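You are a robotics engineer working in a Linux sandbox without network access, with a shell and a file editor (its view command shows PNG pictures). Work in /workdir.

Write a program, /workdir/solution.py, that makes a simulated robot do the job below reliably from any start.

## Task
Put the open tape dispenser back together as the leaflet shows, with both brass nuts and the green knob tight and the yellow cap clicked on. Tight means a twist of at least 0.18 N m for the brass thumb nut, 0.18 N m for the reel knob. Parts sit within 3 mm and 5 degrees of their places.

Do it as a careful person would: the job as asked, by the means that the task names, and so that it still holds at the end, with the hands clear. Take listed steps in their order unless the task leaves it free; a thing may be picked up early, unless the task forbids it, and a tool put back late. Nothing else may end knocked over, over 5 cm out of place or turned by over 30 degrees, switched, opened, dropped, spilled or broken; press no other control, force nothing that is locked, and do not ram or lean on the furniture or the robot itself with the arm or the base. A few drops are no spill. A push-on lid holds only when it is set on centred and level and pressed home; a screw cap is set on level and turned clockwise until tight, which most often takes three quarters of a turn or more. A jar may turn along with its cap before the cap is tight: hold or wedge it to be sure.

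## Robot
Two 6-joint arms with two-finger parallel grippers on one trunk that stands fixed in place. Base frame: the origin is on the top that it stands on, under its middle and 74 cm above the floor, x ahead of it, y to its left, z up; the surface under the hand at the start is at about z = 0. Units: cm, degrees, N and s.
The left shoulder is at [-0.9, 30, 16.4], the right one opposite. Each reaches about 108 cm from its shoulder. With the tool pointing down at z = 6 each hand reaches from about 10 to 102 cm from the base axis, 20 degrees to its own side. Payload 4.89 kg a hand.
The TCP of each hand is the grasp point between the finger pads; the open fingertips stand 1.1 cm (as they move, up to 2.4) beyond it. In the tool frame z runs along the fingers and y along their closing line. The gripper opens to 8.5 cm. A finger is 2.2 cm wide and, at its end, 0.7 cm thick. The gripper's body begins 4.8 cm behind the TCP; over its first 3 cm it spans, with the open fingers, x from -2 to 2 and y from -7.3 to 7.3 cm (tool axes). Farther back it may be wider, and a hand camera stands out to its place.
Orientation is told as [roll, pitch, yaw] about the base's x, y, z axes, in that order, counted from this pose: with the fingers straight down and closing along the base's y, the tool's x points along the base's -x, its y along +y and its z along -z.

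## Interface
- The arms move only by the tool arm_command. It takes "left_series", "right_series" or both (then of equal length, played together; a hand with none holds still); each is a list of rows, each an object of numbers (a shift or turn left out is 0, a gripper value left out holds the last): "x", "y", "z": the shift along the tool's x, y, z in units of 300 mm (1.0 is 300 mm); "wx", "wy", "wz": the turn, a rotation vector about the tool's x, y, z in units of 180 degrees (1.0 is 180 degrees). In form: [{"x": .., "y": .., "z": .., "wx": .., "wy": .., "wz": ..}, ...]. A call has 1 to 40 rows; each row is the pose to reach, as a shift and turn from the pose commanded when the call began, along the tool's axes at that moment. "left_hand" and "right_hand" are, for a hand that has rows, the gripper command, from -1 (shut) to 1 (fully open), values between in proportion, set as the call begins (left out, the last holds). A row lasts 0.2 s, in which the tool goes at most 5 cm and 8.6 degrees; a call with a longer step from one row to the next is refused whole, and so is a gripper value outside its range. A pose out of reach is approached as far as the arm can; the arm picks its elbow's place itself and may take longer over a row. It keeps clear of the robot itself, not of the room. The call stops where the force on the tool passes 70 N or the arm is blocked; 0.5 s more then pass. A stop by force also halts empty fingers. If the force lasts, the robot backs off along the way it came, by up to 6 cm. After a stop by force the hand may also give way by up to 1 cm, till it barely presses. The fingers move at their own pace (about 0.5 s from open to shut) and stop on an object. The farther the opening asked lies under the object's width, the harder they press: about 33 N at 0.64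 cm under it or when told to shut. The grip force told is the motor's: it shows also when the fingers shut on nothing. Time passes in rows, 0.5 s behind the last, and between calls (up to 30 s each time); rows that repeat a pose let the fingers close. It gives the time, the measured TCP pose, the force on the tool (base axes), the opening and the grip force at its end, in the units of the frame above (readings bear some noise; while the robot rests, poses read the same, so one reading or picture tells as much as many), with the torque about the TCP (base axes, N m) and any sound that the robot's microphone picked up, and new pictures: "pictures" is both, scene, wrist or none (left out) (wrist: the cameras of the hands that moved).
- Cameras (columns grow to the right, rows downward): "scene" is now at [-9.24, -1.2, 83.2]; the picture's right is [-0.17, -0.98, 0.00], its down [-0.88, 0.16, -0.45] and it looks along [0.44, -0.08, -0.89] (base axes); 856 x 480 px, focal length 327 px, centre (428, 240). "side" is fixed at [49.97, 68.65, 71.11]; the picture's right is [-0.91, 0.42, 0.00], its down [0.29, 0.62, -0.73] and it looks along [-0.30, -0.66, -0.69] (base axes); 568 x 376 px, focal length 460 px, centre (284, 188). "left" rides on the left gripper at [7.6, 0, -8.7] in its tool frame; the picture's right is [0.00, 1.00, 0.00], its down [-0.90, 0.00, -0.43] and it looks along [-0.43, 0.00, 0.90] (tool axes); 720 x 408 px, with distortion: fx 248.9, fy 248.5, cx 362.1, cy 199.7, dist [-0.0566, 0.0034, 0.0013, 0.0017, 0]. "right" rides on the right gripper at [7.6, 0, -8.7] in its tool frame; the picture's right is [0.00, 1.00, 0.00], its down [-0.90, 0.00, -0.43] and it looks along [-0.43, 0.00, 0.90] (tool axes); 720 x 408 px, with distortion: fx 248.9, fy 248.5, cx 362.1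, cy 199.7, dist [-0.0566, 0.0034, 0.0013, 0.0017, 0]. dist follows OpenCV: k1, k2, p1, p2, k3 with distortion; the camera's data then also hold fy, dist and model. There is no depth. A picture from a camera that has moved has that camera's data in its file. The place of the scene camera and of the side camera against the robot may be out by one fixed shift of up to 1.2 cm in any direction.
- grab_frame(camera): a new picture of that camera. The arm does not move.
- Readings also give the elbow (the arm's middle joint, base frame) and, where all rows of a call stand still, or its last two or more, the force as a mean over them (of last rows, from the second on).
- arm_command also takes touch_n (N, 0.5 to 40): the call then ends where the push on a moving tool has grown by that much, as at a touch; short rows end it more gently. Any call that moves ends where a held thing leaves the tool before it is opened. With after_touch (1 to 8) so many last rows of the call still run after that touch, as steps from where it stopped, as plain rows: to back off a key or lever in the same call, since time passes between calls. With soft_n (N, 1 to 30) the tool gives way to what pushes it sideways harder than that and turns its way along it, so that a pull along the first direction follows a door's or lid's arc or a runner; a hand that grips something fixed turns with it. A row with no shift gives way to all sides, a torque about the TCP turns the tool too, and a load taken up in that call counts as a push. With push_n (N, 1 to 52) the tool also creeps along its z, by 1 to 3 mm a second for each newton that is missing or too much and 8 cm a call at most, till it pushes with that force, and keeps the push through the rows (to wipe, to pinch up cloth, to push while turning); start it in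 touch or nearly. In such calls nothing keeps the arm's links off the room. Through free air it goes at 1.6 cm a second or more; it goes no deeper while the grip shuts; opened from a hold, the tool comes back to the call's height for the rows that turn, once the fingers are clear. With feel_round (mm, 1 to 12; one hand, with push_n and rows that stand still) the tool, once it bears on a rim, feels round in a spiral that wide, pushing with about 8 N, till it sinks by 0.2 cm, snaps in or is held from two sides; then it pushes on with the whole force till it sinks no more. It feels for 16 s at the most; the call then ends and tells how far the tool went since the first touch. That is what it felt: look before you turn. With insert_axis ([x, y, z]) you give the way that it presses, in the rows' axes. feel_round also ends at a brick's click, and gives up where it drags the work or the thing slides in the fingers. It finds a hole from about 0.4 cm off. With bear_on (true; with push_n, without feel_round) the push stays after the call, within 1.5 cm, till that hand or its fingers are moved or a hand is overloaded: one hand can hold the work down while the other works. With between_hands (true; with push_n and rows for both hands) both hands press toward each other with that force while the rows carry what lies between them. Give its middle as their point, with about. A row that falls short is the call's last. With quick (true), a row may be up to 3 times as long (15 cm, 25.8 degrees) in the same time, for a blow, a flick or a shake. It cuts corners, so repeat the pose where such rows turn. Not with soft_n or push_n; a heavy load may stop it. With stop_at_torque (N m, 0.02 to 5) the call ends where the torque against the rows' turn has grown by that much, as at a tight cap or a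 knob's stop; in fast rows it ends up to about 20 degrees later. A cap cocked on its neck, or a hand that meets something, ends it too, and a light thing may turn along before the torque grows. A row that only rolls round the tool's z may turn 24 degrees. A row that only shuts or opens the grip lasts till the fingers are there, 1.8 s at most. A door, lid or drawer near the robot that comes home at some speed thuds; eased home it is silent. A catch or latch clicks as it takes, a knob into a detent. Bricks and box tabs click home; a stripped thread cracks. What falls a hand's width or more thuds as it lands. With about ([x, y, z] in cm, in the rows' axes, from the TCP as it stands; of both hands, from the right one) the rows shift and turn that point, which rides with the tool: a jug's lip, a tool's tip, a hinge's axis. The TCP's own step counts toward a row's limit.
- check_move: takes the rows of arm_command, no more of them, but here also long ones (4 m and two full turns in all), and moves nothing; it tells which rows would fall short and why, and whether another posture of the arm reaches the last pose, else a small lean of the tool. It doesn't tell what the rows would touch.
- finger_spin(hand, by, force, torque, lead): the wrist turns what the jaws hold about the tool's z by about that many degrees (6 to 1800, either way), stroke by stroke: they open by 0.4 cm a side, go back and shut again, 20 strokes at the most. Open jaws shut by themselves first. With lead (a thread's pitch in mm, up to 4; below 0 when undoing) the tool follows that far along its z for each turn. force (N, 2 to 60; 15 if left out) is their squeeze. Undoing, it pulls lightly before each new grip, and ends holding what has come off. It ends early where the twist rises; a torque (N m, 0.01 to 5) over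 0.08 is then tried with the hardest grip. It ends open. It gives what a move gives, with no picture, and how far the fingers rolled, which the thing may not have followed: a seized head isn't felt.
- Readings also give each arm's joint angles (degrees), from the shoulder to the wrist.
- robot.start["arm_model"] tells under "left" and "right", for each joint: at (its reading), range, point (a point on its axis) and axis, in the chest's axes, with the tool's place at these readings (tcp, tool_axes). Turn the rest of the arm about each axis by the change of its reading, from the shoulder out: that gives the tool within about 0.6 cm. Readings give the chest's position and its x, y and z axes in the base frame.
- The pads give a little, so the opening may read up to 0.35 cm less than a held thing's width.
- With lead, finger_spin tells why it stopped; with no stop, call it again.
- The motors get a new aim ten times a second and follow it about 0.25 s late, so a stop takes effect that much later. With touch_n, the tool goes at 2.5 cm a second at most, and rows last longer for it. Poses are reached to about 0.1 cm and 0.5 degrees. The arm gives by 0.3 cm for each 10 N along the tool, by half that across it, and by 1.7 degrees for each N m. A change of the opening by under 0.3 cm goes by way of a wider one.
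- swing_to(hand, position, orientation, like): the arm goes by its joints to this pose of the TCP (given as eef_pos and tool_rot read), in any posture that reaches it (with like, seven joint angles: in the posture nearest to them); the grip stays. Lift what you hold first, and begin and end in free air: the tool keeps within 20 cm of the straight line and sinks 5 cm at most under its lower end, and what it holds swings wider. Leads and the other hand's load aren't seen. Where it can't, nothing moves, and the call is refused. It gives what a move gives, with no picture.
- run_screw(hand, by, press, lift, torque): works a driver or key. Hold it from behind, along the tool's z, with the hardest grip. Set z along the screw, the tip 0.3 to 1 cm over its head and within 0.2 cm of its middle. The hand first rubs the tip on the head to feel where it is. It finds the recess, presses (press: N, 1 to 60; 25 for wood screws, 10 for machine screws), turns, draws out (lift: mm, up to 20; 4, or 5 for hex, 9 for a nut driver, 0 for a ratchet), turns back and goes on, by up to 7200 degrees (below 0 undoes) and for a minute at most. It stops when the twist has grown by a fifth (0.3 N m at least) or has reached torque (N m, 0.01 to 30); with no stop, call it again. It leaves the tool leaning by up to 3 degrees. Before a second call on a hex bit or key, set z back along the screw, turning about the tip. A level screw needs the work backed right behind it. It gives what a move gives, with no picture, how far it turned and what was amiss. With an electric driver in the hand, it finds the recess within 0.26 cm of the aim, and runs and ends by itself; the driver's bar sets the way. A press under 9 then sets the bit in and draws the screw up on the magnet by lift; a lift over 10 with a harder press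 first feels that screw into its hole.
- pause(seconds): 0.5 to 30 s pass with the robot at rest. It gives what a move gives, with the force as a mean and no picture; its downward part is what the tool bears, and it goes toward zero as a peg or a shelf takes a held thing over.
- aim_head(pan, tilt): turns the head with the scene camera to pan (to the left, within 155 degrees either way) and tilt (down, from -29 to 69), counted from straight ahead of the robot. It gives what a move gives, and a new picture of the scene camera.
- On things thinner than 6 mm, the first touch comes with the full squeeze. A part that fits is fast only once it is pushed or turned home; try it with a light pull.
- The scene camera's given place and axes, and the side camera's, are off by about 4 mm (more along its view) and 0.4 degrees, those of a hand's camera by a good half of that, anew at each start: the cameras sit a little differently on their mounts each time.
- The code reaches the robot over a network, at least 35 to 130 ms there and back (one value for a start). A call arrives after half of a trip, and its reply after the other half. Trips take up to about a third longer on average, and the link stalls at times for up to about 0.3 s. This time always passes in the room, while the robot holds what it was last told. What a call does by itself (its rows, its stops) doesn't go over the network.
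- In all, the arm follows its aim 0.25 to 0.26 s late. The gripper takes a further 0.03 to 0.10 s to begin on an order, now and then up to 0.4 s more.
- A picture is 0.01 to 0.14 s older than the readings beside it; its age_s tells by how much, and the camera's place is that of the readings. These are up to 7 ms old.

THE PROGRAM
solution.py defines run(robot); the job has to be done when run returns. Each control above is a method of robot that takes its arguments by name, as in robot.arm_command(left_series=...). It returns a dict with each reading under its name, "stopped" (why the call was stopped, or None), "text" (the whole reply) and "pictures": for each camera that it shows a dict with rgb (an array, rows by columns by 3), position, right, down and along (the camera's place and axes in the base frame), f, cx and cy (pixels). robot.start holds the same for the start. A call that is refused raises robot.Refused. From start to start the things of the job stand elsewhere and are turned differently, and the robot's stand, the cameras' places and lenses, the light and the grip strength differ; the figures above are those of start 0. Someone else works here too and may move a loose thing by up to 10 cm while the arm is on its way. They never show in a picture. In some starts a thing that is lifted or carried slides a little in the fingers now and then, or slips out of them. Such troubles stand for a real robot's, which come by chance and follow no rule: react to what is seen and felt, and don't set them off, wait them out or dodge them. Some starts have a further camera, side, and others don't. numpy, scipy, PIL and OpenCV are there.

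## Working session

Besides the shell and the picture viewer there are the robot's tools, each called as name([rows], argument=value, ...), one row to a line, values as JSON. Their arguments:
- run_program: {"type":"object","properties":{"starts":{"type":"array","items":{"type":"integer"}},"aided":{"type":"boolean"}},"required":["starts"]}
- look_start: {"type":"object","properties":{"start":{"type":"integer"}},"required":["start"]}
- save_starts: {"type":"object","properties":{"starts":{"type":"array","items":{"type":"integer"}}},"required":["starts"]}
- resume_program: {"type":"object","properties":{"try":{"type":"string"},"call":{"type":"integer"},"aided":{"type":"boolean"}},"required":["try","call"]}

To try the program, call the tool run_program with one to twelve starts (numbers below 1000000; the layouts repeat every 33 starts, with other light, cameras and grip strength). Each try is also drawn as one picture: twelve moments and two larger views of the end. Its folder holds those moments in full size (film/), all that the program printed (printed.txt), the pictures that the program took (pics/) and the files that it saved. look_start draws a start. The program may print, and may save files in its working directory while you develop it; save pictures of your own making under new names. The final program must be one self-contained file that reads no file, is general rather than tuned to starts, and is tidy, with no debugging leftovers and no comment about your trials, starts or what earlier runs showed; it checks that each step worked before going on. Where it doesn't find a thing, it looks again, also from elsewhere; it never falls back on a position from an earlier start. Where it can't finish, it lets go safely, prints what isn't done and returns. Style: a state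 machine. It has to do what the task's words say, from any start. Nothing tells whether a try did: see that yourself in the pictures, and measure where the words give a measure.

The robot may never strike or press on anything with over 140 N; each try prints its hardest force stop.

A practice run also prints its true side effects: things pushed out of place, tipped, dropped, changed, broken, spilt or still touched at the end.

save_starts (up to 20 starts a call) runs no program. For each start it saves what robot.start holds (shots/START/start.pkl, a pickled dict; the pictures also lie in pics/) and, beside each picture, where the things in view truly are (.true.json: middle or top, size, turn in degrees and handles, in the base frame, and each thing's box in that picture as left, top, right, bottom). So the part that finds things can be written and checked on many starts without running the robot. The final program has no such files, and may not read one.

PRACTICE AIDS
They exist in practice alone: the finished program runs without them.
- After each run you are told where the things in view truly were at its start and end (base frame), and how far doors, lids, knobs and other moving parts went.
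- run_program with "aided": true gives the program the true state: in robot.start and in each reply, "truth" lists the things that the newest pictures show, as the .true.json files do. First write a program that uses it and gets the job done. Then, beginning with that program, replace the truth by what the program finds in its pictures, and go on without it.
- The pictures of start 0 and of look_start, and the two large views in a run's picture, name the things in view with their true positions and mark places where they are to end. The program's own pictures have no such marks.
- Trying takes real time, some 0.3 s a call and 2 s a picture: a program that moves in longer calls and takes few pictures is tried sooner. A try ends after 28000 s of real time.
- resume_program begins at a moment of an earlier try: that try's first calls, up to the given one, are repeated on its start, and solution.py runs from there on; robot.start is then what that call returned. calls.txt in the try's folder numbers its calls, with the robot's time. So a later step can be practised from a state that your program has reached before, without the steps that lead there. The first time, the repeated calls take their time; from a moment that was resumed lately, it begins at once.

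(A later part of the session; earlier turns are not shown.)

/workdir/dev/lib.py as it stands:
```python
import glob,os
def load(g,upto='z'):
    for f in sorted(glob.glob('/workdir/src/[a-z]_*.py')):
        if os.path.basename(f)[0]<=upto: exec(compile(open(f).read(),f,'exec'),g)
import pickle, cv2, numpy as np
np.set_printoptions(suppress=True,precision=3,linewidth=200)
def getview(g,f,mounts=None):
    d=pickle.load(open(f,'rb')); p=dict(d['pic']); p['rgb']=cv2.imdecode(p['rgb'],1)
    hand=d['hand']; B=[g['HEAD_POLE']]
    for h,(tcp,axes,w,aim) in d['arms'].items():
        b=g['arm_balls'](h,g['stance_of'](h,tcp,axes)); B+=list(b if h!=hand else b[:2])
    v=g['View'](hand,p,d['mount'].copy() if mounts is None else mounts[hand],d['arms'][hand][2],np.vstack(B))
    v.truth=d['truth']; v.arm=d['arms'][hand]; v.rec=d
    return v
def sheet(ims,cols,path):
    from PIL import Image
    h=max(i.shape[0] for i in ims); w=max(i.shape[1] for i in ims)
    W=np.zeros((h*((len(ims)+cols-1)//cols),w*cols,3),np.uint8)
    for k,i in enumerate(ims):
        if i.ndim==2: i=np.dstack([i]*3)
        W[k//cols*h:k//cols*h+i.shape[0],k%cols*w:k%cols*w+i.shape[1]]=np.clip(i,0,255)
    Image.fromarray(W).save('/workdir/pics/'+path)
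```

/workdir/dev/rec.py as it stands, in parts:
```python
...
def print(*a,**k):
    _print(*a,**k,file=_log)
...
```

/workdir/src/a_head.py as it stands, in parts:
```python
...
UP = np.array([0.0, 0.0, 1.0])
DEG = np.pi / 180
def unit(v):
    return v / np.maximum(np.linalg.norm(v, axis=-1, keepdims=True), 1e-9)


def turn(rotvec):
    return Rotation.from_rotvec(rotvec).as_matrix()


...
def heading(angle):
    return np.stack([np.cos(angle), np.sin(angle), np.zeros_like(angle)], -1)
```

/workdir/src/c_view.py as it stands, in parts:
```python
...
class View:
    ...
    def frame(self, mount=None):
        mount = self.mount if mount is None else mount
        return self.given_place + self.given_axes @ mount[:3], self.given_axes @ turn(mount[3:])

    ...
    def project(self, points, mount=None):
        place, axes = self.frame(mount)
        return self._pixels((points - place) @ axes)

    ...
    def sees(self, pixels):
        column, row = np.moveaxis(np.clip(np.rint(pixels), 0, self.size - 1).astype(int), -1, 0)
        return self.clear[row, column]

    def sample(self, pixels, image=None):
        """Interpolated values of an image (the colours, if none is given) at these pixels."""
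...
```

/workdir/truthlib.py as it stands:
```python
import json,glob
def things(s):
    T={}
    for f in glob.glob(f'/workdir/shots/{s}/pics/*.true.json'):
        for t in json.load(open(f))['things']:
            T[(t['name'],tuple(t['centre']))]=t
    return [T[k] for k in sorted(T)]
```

```bash
cd /workdir && python3 -c "
import truthlib,json
for t in truthlib.things(10): print(json.dumps(t))
" | cut -c1-400; cat dev/k3.py; ls runs/* | head -100; ls pics
```

```text
{"name": "brass bush", "centre": [33.7, 47.3, 0.5], "size": [1.6, 1.6, 0.9], "yaw": -68.0, "tilt": 0, "foot_top_z": [0.0, 0.9], "box": [385, -43, 399, -33]}
{"name": "brass bush", "centre": [49.0, 42.0, 0.5], "size": [1.6, 1.6, 0.9], "yaw": -84.0, "tilt": 0, "foot_top_z": [0.0, 0.9], "box": [344, 79, 356, 92]}
{"name": "brass thumb nut", "centre": [36.2, 39.0, 1.6], "size": [2.6, 2.6, 1.5], "yaw": 107.0, "tilt": 0, "foot_top_z": [0.8, 2.3], "box": [313, -37, 336, -10]}
{"name": "brass thumb nut", "centre": [46.0, 8.7, 0.8], "size": [2.6, 2.6, 1.5], "yaw": 108.0, "tilt": 0, "foot_top_z": [0.0, 1.5], "box": [117, 59, 140, 79]}
{"name": "bridge bar", "centre": [40.7, 32.0, 2.3], "size": [2.6, 13.6, 0.6], "yaw": 0.0, "tilt": 0, "foot_top_z": [2.0, 2.6], "box": [218, 3, 326, 32]}
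{"name": "guide spool", "centre": [23.9, 15.9, 2.0], "size": [2.6, 2.6, 3.9], "yaw": 116.0, "tilt": 0, "foot_top_z": [0.0, 3.9]}
{"name": "open dispenser case", "centre": [34.8, 5.0, 5.6], "size": [21.6, 15.4, 11.1], "yaw": -90.0, "tilt": 0, "foot_top_z": [0.0, 11.1], "box": [-11, -33, 173, 59]}
{"name": "pillar sleeve", "centre": [8.1, 28.3, 2.0], "size": [1.6, 1.6, 4.0], "yaw": 172.0, "tilt": 0, "foot_top_z": [0.0, 4.0]}
{"name": "pillar sleeve", "centre": [34.5, 31.4, 2.8], "size": [1.6, 1.6, 4.0], "yaw": -116.0, "tilt": 0, "foot_top_z": [0.8, 4.8], "box": [252, -41, 273, -26]}
{"name": "reel flange", "centre": [15.2, -27.9, 0.8], "size": [9.2, 9.2, 1.5], "yaw": -115.0, "tilt": 0, "foot_top_z": [0.0, 1.5]}
{"name": "reel hub", "centre": [37.3, -15.9, 2.3], "size": [9.2, 9.2, 4.6], "yaw": 145.0, "tilt": 0, "foot_top_z": [0.0, 4.6], "box": [-10, 10, 4, 53]}
{"name": "reel knob", "centre": [50.1, -17.0, 0.8], "size": [3.5, 3.5, 1.6], "yaw": -45.0, "tilt": 0, "foot_top_z": [0.0, 1.6], "box": [-9, 93, 22, 118]}
{"name": "ribbed feed roller", "centre": [46.3, -4.7, 1.5], "size": [2.4, 2.4, 3.0], "yaw": -149.0, "tilt": 0, "foot_top_z": [0.0, 3.0], "box": [33, 65, 68, 87]}
{"name": "rubber pinch roller", "centre": [15.4, -2.1, 1.5], "size": [2.4, 2.4, 3.0], "yaw": 168.0, "tilt": 0, "foot_top_z": [0.0, 3.0]}
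{"name": "shaft cap", "centre": [20.0, -17.9, 0.7], "size": [1.6, 1.6, 1.4], "yaw": -92.0, "tilt": 0, "foot_top_z": [0.0, 1.5]}
{"name": "small tape roll", "centre": [46.1, -35.2, 1.0], "size": [10.6, 10.6, 2.0], "yaw": -175.0, "tilt": 0, "foot_top_z": [0.0, 2.0]}
import sys,glob; sys.path.insert(0,'/workdir/dev')
import lib; lib.load(globals())
V=[lib.getview(globals(),f) for f in sorted(glob.glob('runs/007_start10/v*.pkl'))]
def crop(v,p,w,h,z):
    c=v.project(np.array(p,float)); x0=int(np.clip(c[0]-w/2,0,720-w)); y0=int(np.clip(c[1]-h/2,0,408-h))
    return cv2.resize(v.rgb[y0:y0+h,x0:x0+w],None,fx=z,fy=z,interpolation=cv2.INTER_CUBIC)
lib.sheet([crop(V[i],[34.8,8,7],330,230,2.6) for i in (0,1,2,5,6,9)],2,'a.png')
n=len(V)
lib.sheet([cv2.resize(v.rgb[110:290,270:450],None,fx=2.4,fy=2.4,interpolation=cv2.INTER_CUBIC) for v in V[-12:-4]]+[cv2.resize(v.rgb[20:200,270:450][::-1,::-1],None,fx=2.4,fy=2.4,interpolation=cv2.INTER_CUBIC) for v in V[-4:]],4,'b.png')
runs/003_start0:
calls.txt
film
film.png
leaf_0_-14.pkl
leaf_0_-14.png
leaf_0_-5.pkl
leaf_0_-5.png
leaf_0_14.pkl
leaf_0_14.png
leaf_0_5.pkl
leaf_0_5.png
leaf_1_-14.pkl
leaf_1_-14.png
leaf_1_-5.pkl
leaf_1_-5.png
leaf_1_14.pkl
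leaf_1_14.png
leaf_1_5.pkl
leaf_1_5.png
leaf_2_-14.pkl
leaf_2_-14.png
leaf_2_-5.pkl
leaf_2_-5.png
leaf_2_14.pkl
leaf_2_14.png
leaf_2_5.pkl
leaf_2_5.png
pics
printed.txt
solution.py

runs/004_start0:
calls.txt
cap.pkl
cap.png
case_a.pkl
case_a.png
case_b.pkl
case_b.png
case_c.pkl
case_c.png
case_d.pkl
case_d.png
feed.pkl
feed.png
film
film.png
flange.pkl
flange.png
flange2.pkl
flange2.png
hub.pkl
hub.png
hub2.pkl
hub2.png
knob.pkl
knob.png
near.pkl
near.png
nuts.pkl
nuts.png
pics
printed.txt
roll.pkl
roll.png
solution.py
tray_a.pkl
tray_a.png
tray_b.pkl
tray_b.png
tray_c.pkl
tray_c.png
tray_d.pkl
tray_d.png

runs/005_start0:
calls.txt
film
film.png
pics
printed.txt
r_sees_l.pkl
r_sees_l.png
r_sees_l2.pkl
r_sees_l2.png
side.pkl
side.png
solution.py

runs/006_start0:
calls.txt
film
film.png
pics
printed.txt
solution.py
v000.pkl
v001.pkl
v002.pkl
a.png
b.png
leaf0.png
leaf1.png
leaf2.png
m0.png
m1.png
m2.png
```

View /workdir/start0/pics/000_scene.png

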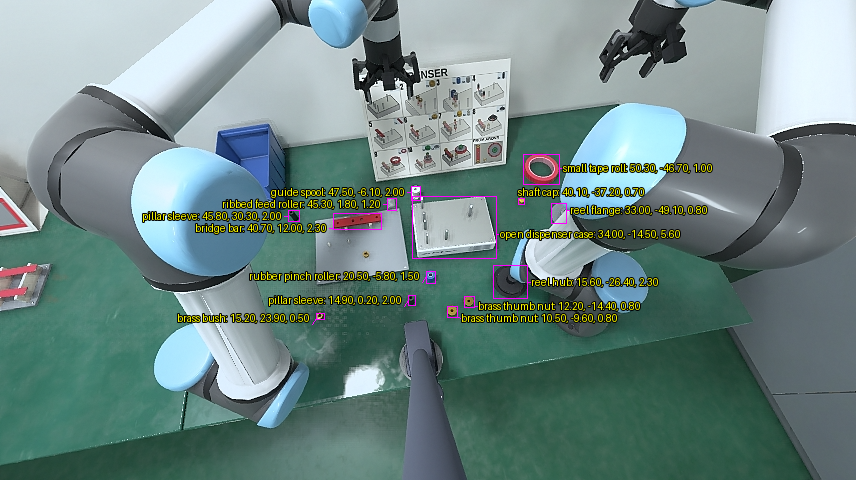

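View /workdir/pics/a.png

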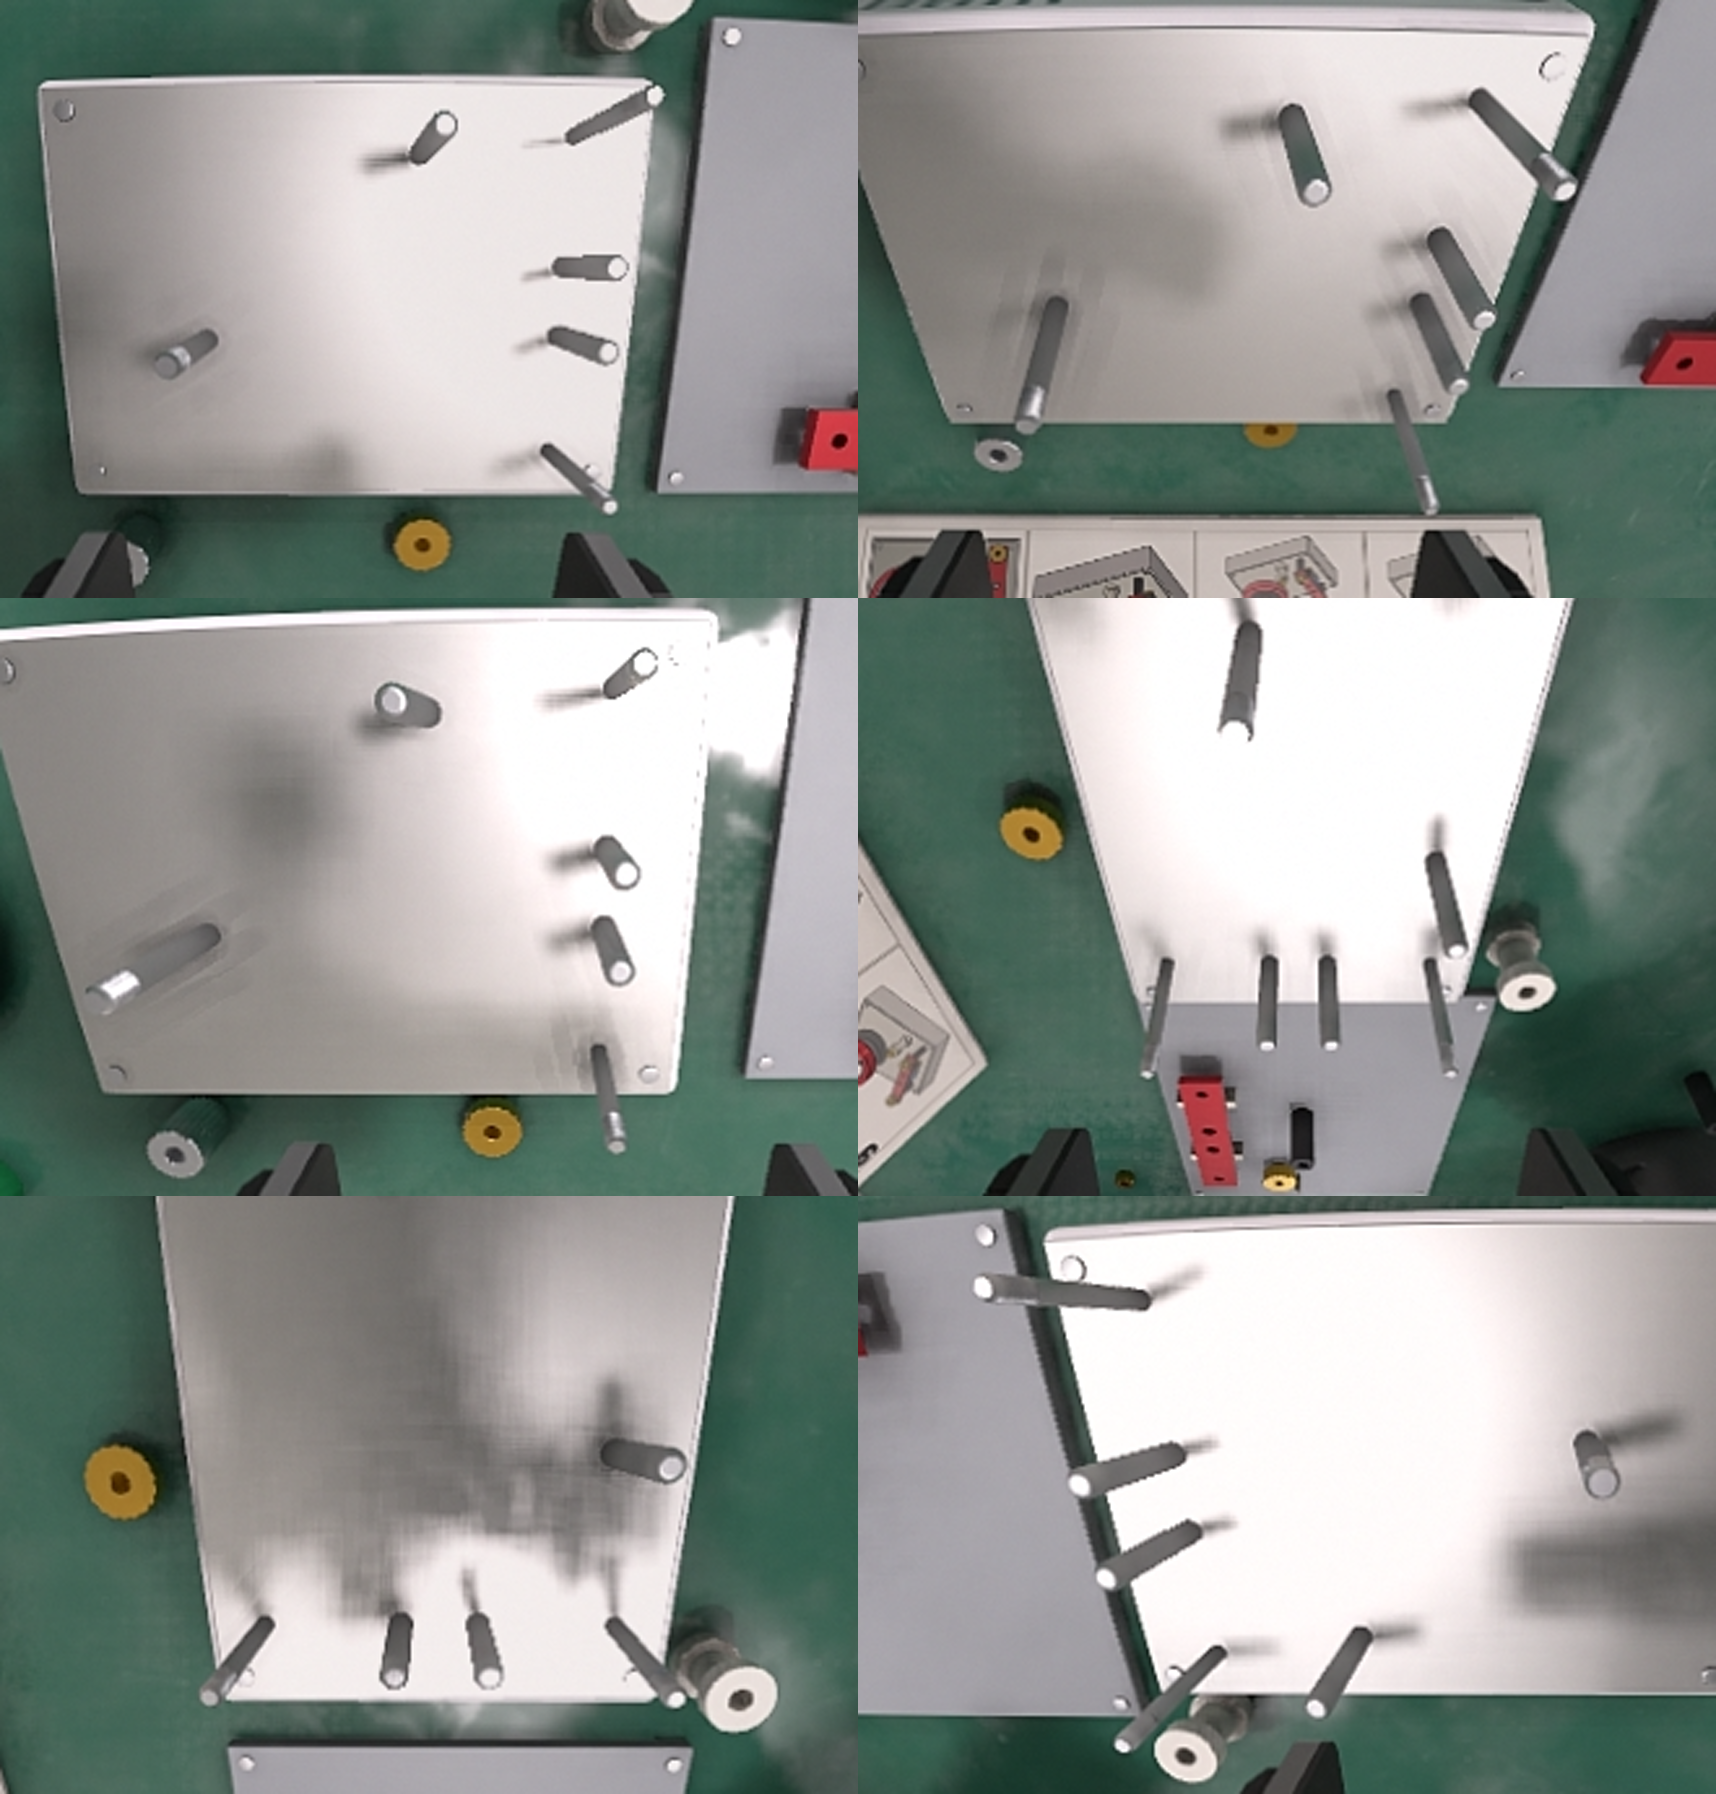

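View /workdir/pics/b.png

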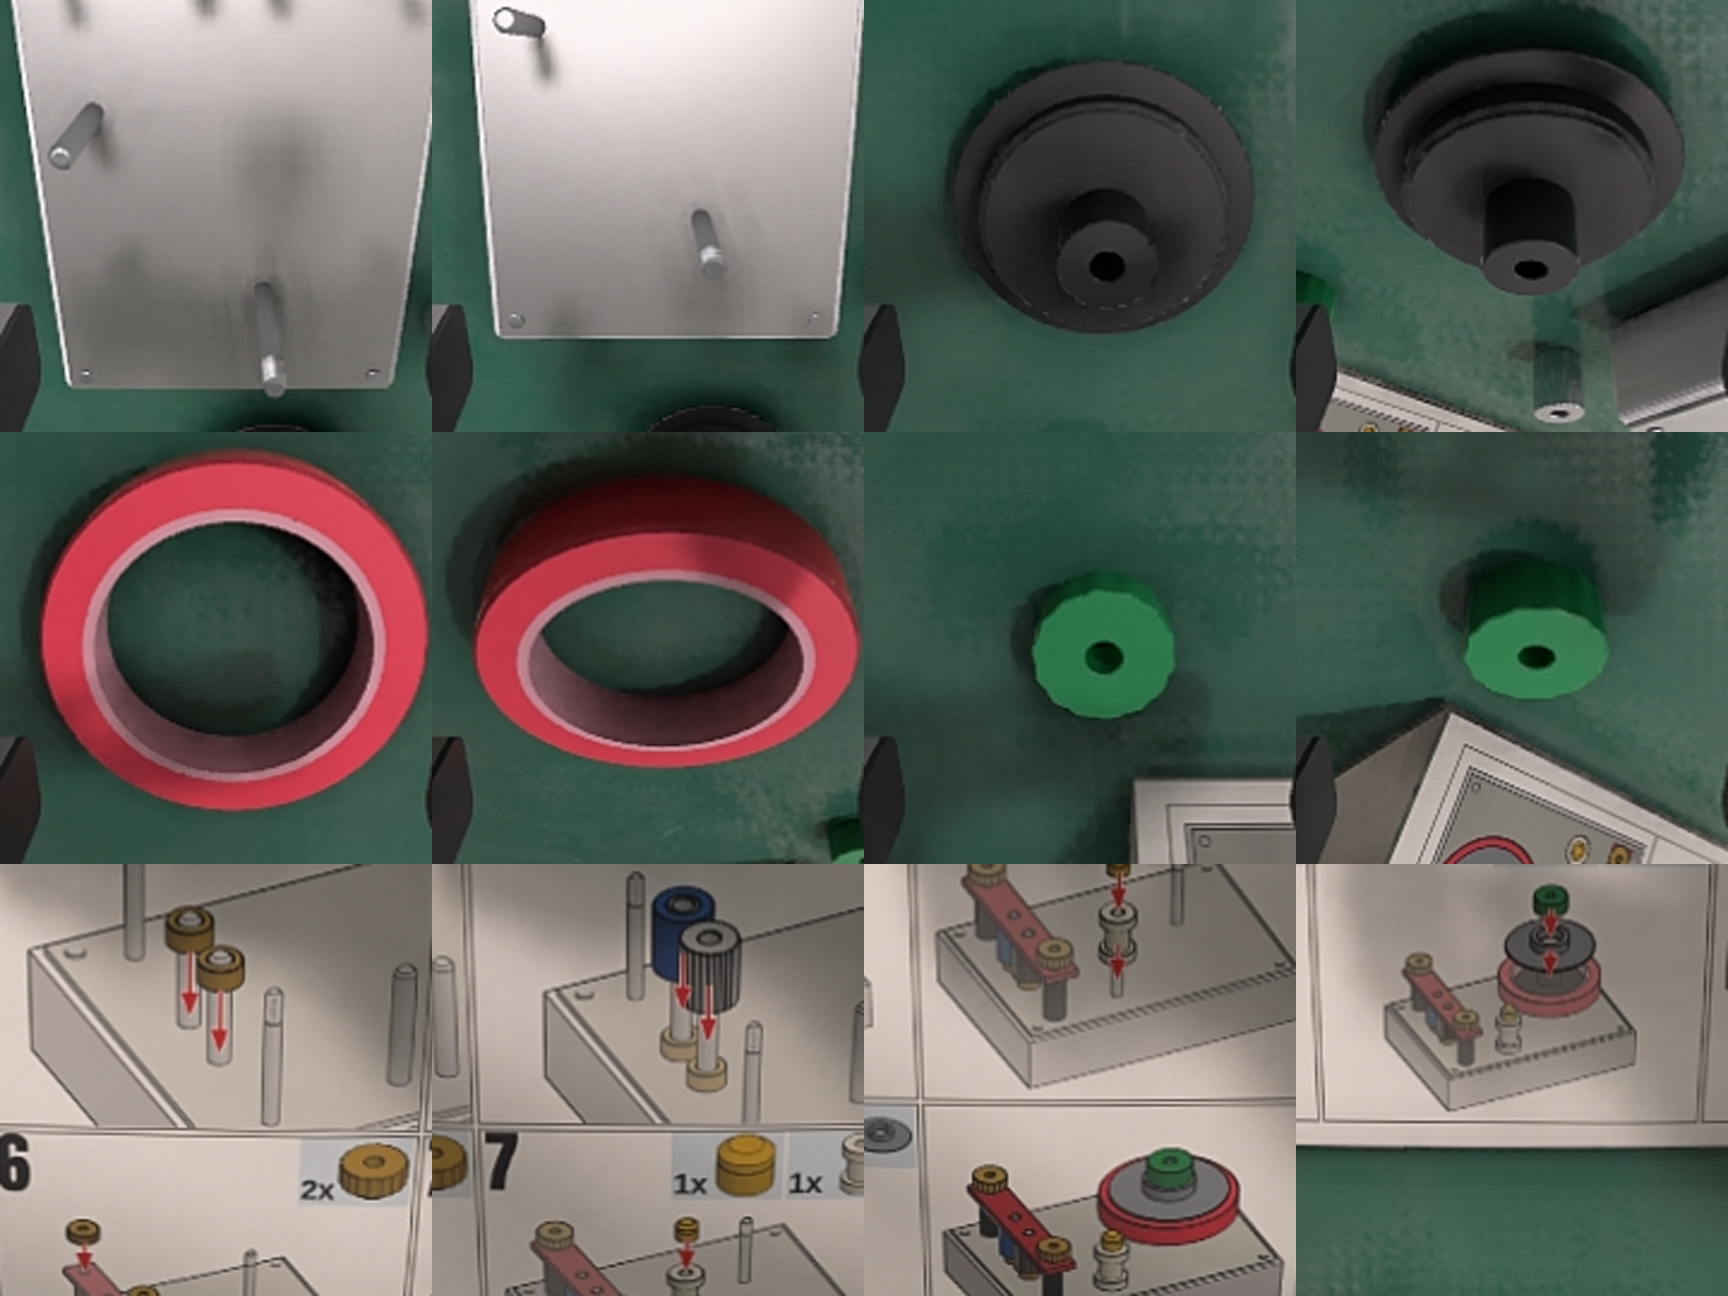

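```bash
cd /workdir && python3 -c "
import truthlib,collections
D=collections.defaultdict(set)
for s in range(33):
    for t in truthlib.things(s):
        D[t['name']].add(tuple(t['size']))
for k,v in D.items(): print(k,v)
"
cat > dev/g1.py <<'EOF'
import sys,glob; sys.path.insert(0,'/workdir/dev')
import lib; lib.load(globals(),'c')
from scipy.optimize import least_squares
M={'left':np.zeros(6),'right':np.zeros(6)}
V=[lib.getview(globals(),f,M) for f in sorted(glob.glob('runs/007_start10/v*.pkl'))][:12]
def circ(x,y,z,r,n):
    a=np.arange(n)*2*np.pi/n; h=heading(a); return np.array([x,y,z])+r*h, heading(a+np.pi/2)
def sil(x,y,r,z0,z1,eye,n):
    d=eye[:2]-[x,y]; a=np.arctan2(d[1],d[0]); b=np.arccos(min(r/np.hypot(*d),1)); z=np.linspace(z0,z1,n)
    P=np.vstack([np.column_stack([np.full(n,x+r*np.cos(a+s*b)),np.full(n,y+r*np.sin(a+s*b)),z]) for s in(1,-1)])
    return P,np.tile(UP,(2*n,1))
def seg(a,b,n): return np.linspace(a,b,n),np.tile(unit(np.array(b,float)-a),(n,1))
def search(v,p,n,R):
    o=np.arange(-R-1,R+1.01,.25); t=n[:,::-1]*[1,-1]
    pr=sum(v.sample(p[:,None]+o[None,:,None]*n[:,None]+k*t[:,None]) for k in(-.7,0,.7))/3
    m=np.linalg.norm(pr[:,4:]-pr[:,:-4],axis=2); o=o[2:-2]
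    m=ndimage.gaussian_filter1d(m,1.2,axis=1)
    pk=(m[:,1:-1]>=m[:,2:])&(m[:,1:-1]>m[:,:-2]); sc=pk*m[:,1:-1]*np.exp(-.5*(o[1:-1]/(R*.6))**2)
    i=sc.argmax(1)+1; k=np.arange(len(p)); a,b,c=m[k,i-1],m[k,i],m[k,i+1]
    off=o[i]+.25*.5*(a-c)/np.minimum(a-2*b+c,-1e-6)
    return off,(sc.max(1)>0)*b**2/(b**2+12**2)
def bundle(V,build,P,free,pose,Rs=(6,4,3,2,1.5,1.5),mountfree=True,posefree=(0,1,3)):
    # pose: x,y,z,yaw
    pose=np.array(pose,float)
    def world(P,pose,v,mount):
        R=turn(pose[3]*UP); eye=(v.frame(mount)[0]-pose[:3])@R
        pts,tan,vis,ids=build(P,eye); return pts@R.T+pose[:3],tan@R.T,vis,ids
    for Rr in Rs:
        A=[]
        for v in V:
            X,T,vis,ids=world(P,pose,v,v.mount); p=v.project(X); t=v.project(X+.05*T)-p; n=unit(t[:,::-1]*[1,-1])
            off,w=search(v,p,n,Rr); w=w*vis*v.sees(p)*(np.linalg.norm(t,axis=1)>.12)
            A.append((p+off[:,None]*n,n,w))
        fr=free if Rr<=4 else []
        hand=V[0].hand
        def unpack(x):
            P2=dict(P); P2.update(zip(fr,x[10:])); ps=pose.copy(); ps[list(posefree)]=x[6:10][list(posefree)]
            return P2,ps,(x[:6] if mountfree else V[0].mount)
        def res(x):
            P2,ps,mt=unpack(x)
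            r=[((v.project(world(P2,ps,v,mt)[0],mt)-q)*n).sum(1)[w>.05]*np.sqrt(w[w>.05]) for v,(q,n,w) in zip(V,A)]
            return np.concatenate(r+[x[:3]/.5,x[3:6]/.01,(x[6:]-x0[6:])/2])
        x0=np.r_[V[0].mount,pose,[P[k] for k in fr]]
        s=least_squares(res,x0,loss='cauchy',f_scale=max(.3,Rr/6),max_nfev=8,x_scale='jac')
        P,pose,mt=unpack(s.x); V[0].mount[:]=mt
        print(Rr,'med',np.median(np.abs(s.fun)).round(3),pose[:3],pose[3]/DEG,mt[:3],mt[3:]/DEG)
    print({k:round(float(x),3) for k,x in P.items()})
    return P,pose,A,world
def hidden(pts,eye,posts):
    d=eye-pts; out=np.zeros(len(pts),bool)
    for x,y,r,z0,z1 in posts:
        q=pts[:,:2]-[x,y]; t=-(q*d[:,:2]).sum(1)/np.maximum((d[:,:2]**2).sum(1),1e-9)
        lo=np.maximum((z0-pts[:,2])/d[:,2],0); hi=(z1-.03-pts[:,2])/d[:,2]
        t=np.clip(t,lo,np.maximum(hi,lo)); out|=(hi>lo)&(np.linalg.norm(q+t[:,None]*d[:,:2],axis=1)<r-.03)
    return out
def build(P,eye):
    g=type('g',(),P)
    sh=[(g.us,g.vs1,g.rs,g.hs,g.ts),(g.us,g.vs2,g.rs,g.hs,g.ts),(g.um,g.vm1,g.rm,g.hm,g.tm),(g.um,g.vm2,g.rm,g.hm,g.tm),(g.ug,g.vg,g.rg,g.hg,g.tg),(g.up,g.vp,g.rp,g.hp,g.tp)]
    E=[]
    for u,v,r,h,t in sh:
        E+=[sil(u,v,r,g.z+.3,h-(1.6 if h>10.5 else .5),eye,14),circ(u,v,h,t,14),circ(u,v,g.z,r,14)]
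    c=[(g.a,g.b),(-g.a,g.b),(-g.a,-g.b),(g.a,-g.b)]
    if 'noplate' not in P:
      for i in range(4):
        a=np.array([*c[i],g.z]); b=np.array([*c[(i+1)%4],g.z]); E.append(seg(a+(b-a)*.05,a+(b-a)*.95,30))
    pts=np.vstack([e[0] for e in E]); tan=np.vstack([e[1] for e in E]); ids=np.concatenate([[i]*len(e[0]) for i,e in enumerate(E)])
    return pts,tan,~hidden(pts,eye,[(u,v,r,g.z-.1,h) for u,v,r,h,t in sh]),ids
def draw(v,P,pose,world,w,h,z,ctr):
    c=v.project(np.array(ctr,float)); x0=int(np.clip(c[0]-w/2,0,720-w)); y0=int(np.clip(c[1]-h/2,0,408-h))
    im=cv2.resize(v.rgb[y0:y0+h,x0:x0+w],None,fx=z,fy=z,interpolation=cv2.INTER_CUBIC)
    X,T,vis,ids=world(P,pose,v,v.mount)
    for p in (v.project(X[vis])-[x0,y0]+.5)*z-.5: cv2.circle(im,tuple(int(k) for k in np.rint(p)),1,(255,0,0),-1)
    return im
if __name__=='__main__':
    P=dict(us=-7.6,um=-7.6,vs1=5.5,vs2=-5.5,vm1=1.2,vm2=-1.2,ug=-2.5,vg=-5.1,up=5.3,vp=1.1,rs=.3,rm=.4,rg=.4,rp=.4,hs=11.1,hm=9.6,hg=9.8,hp=11.0,ts=.2,tm=.27,tg=.27,tp=.27,z=5.,a=10.6,b=7.5)
    P,pose,A,world=bundle(V,build,P,list(P),[34.8,5,0,-np.pi/2],Rs=(6,4,4,3,3,2,2,1.5))
    import pickle; pickle.dump((P,pose,M),open('/tmp/g1.pkl','wb'))
    lib.sheet([draw(V[i],P,pose,world,220,170,4,[34.8,9.5,7]) for i in (1,2,5,9)],2,'a.png')
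EOF
time python3 dev/g1.py
```

```text
brass bush {(1.6, 1.6, 0.9)}
brass thumb nut {(2.6, 2.6, 1.5)}
bridge bar {(2.6, 13.6, 0.6)}
guide spool {(2.6, 2.6, 3.9)}
open dispenser case {(21.6, 15.4, 11.1)}
pillar sleeve {(1.6, 1.6, 4.0)}
reel flange {(9.2, 9.2, 1.5)}
reel hub {(9.2, 9.2, 4.6)}
reel knob {(3.5, 3.5, 1.6)}
ribbed feed roller {(2.4, 2.4, 3.0)}
rubber pinch roller {(2.4, 2.4, 3.0)}
shaft cap {(1.6, 1.6, 1.4)}
small tape roll {(10.6, 10.6, 2.0)}
dispenser leaflet {(42.0, 19.3, 26.5)}
6 med 1.034 [34.785  5.095  0.   ] -89.52707883581158 [-0.119 -0.139 -0.63 ] [-0.473 -0.17  -0.09 ]
4 med 0.278 [34.736  5.002  0.   ] -89.92530219331579 [-0.176 -0.045 -0.702] [-0.107 -0.159 -0.004]
4 med 0.233 [34.739  4.992  0.   ] -89.96219898504951 [-0.185 -0.017 -0.746] [-0.054 -0.153  0.013]
3 med 0.212 [34.737  4.991  0.   ] -89.977883270224 [-0.188 -0.027 -0.737] [-0.069 -0.145  0.029]
3 med 0.208 [34.737  4.991  0.   ] -89.9812708577934 [-0.19  -0.023 -0.733] [-0.059 -0.142  0.033]
2 med 0.192 [34.737  4.993  0.   ] -89.99319591347196 [-0.196 -0.024 -0.72 ] [-0.048 -0.128  0.046]
2 med 0.19 [34.738  4.994  0.   ] -89.99227395932155 [-0.196 -0.023 -0.719] [-0.047 -0.129  0.045]
1.5 med 0.181 [34.736  4.991  0.   ] -89.99906205209184 [-0.2   -0.024 -0.712] [-0.041 -0.119  0.053]
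{'us': -7.8, 'um': -7.793, 'vs1': 5.61, 'vs2': -5.589, 'vm1': 1.235, 'vm2': -1.219, 'ug': -2.6, 'vg': -4.995, 'up': 4.995, 'vp': 1.411, 'rs': 0.287, 'rm': 0.383, 'rg': 0.39, 'rp': 0.394, 'hs': 10.887, 'hm': 9.532, 'hg': 9.83, 'hp': 10.936, 'ts': 0.196, 'tm': 0.235, 'tg': 0.238, 'tp': 0.393, 'z': 4.985, 'a': 10.488, 'b': 7.434}
real	1m12.772s
user	1m19.342s
sys	0m0.468s
```

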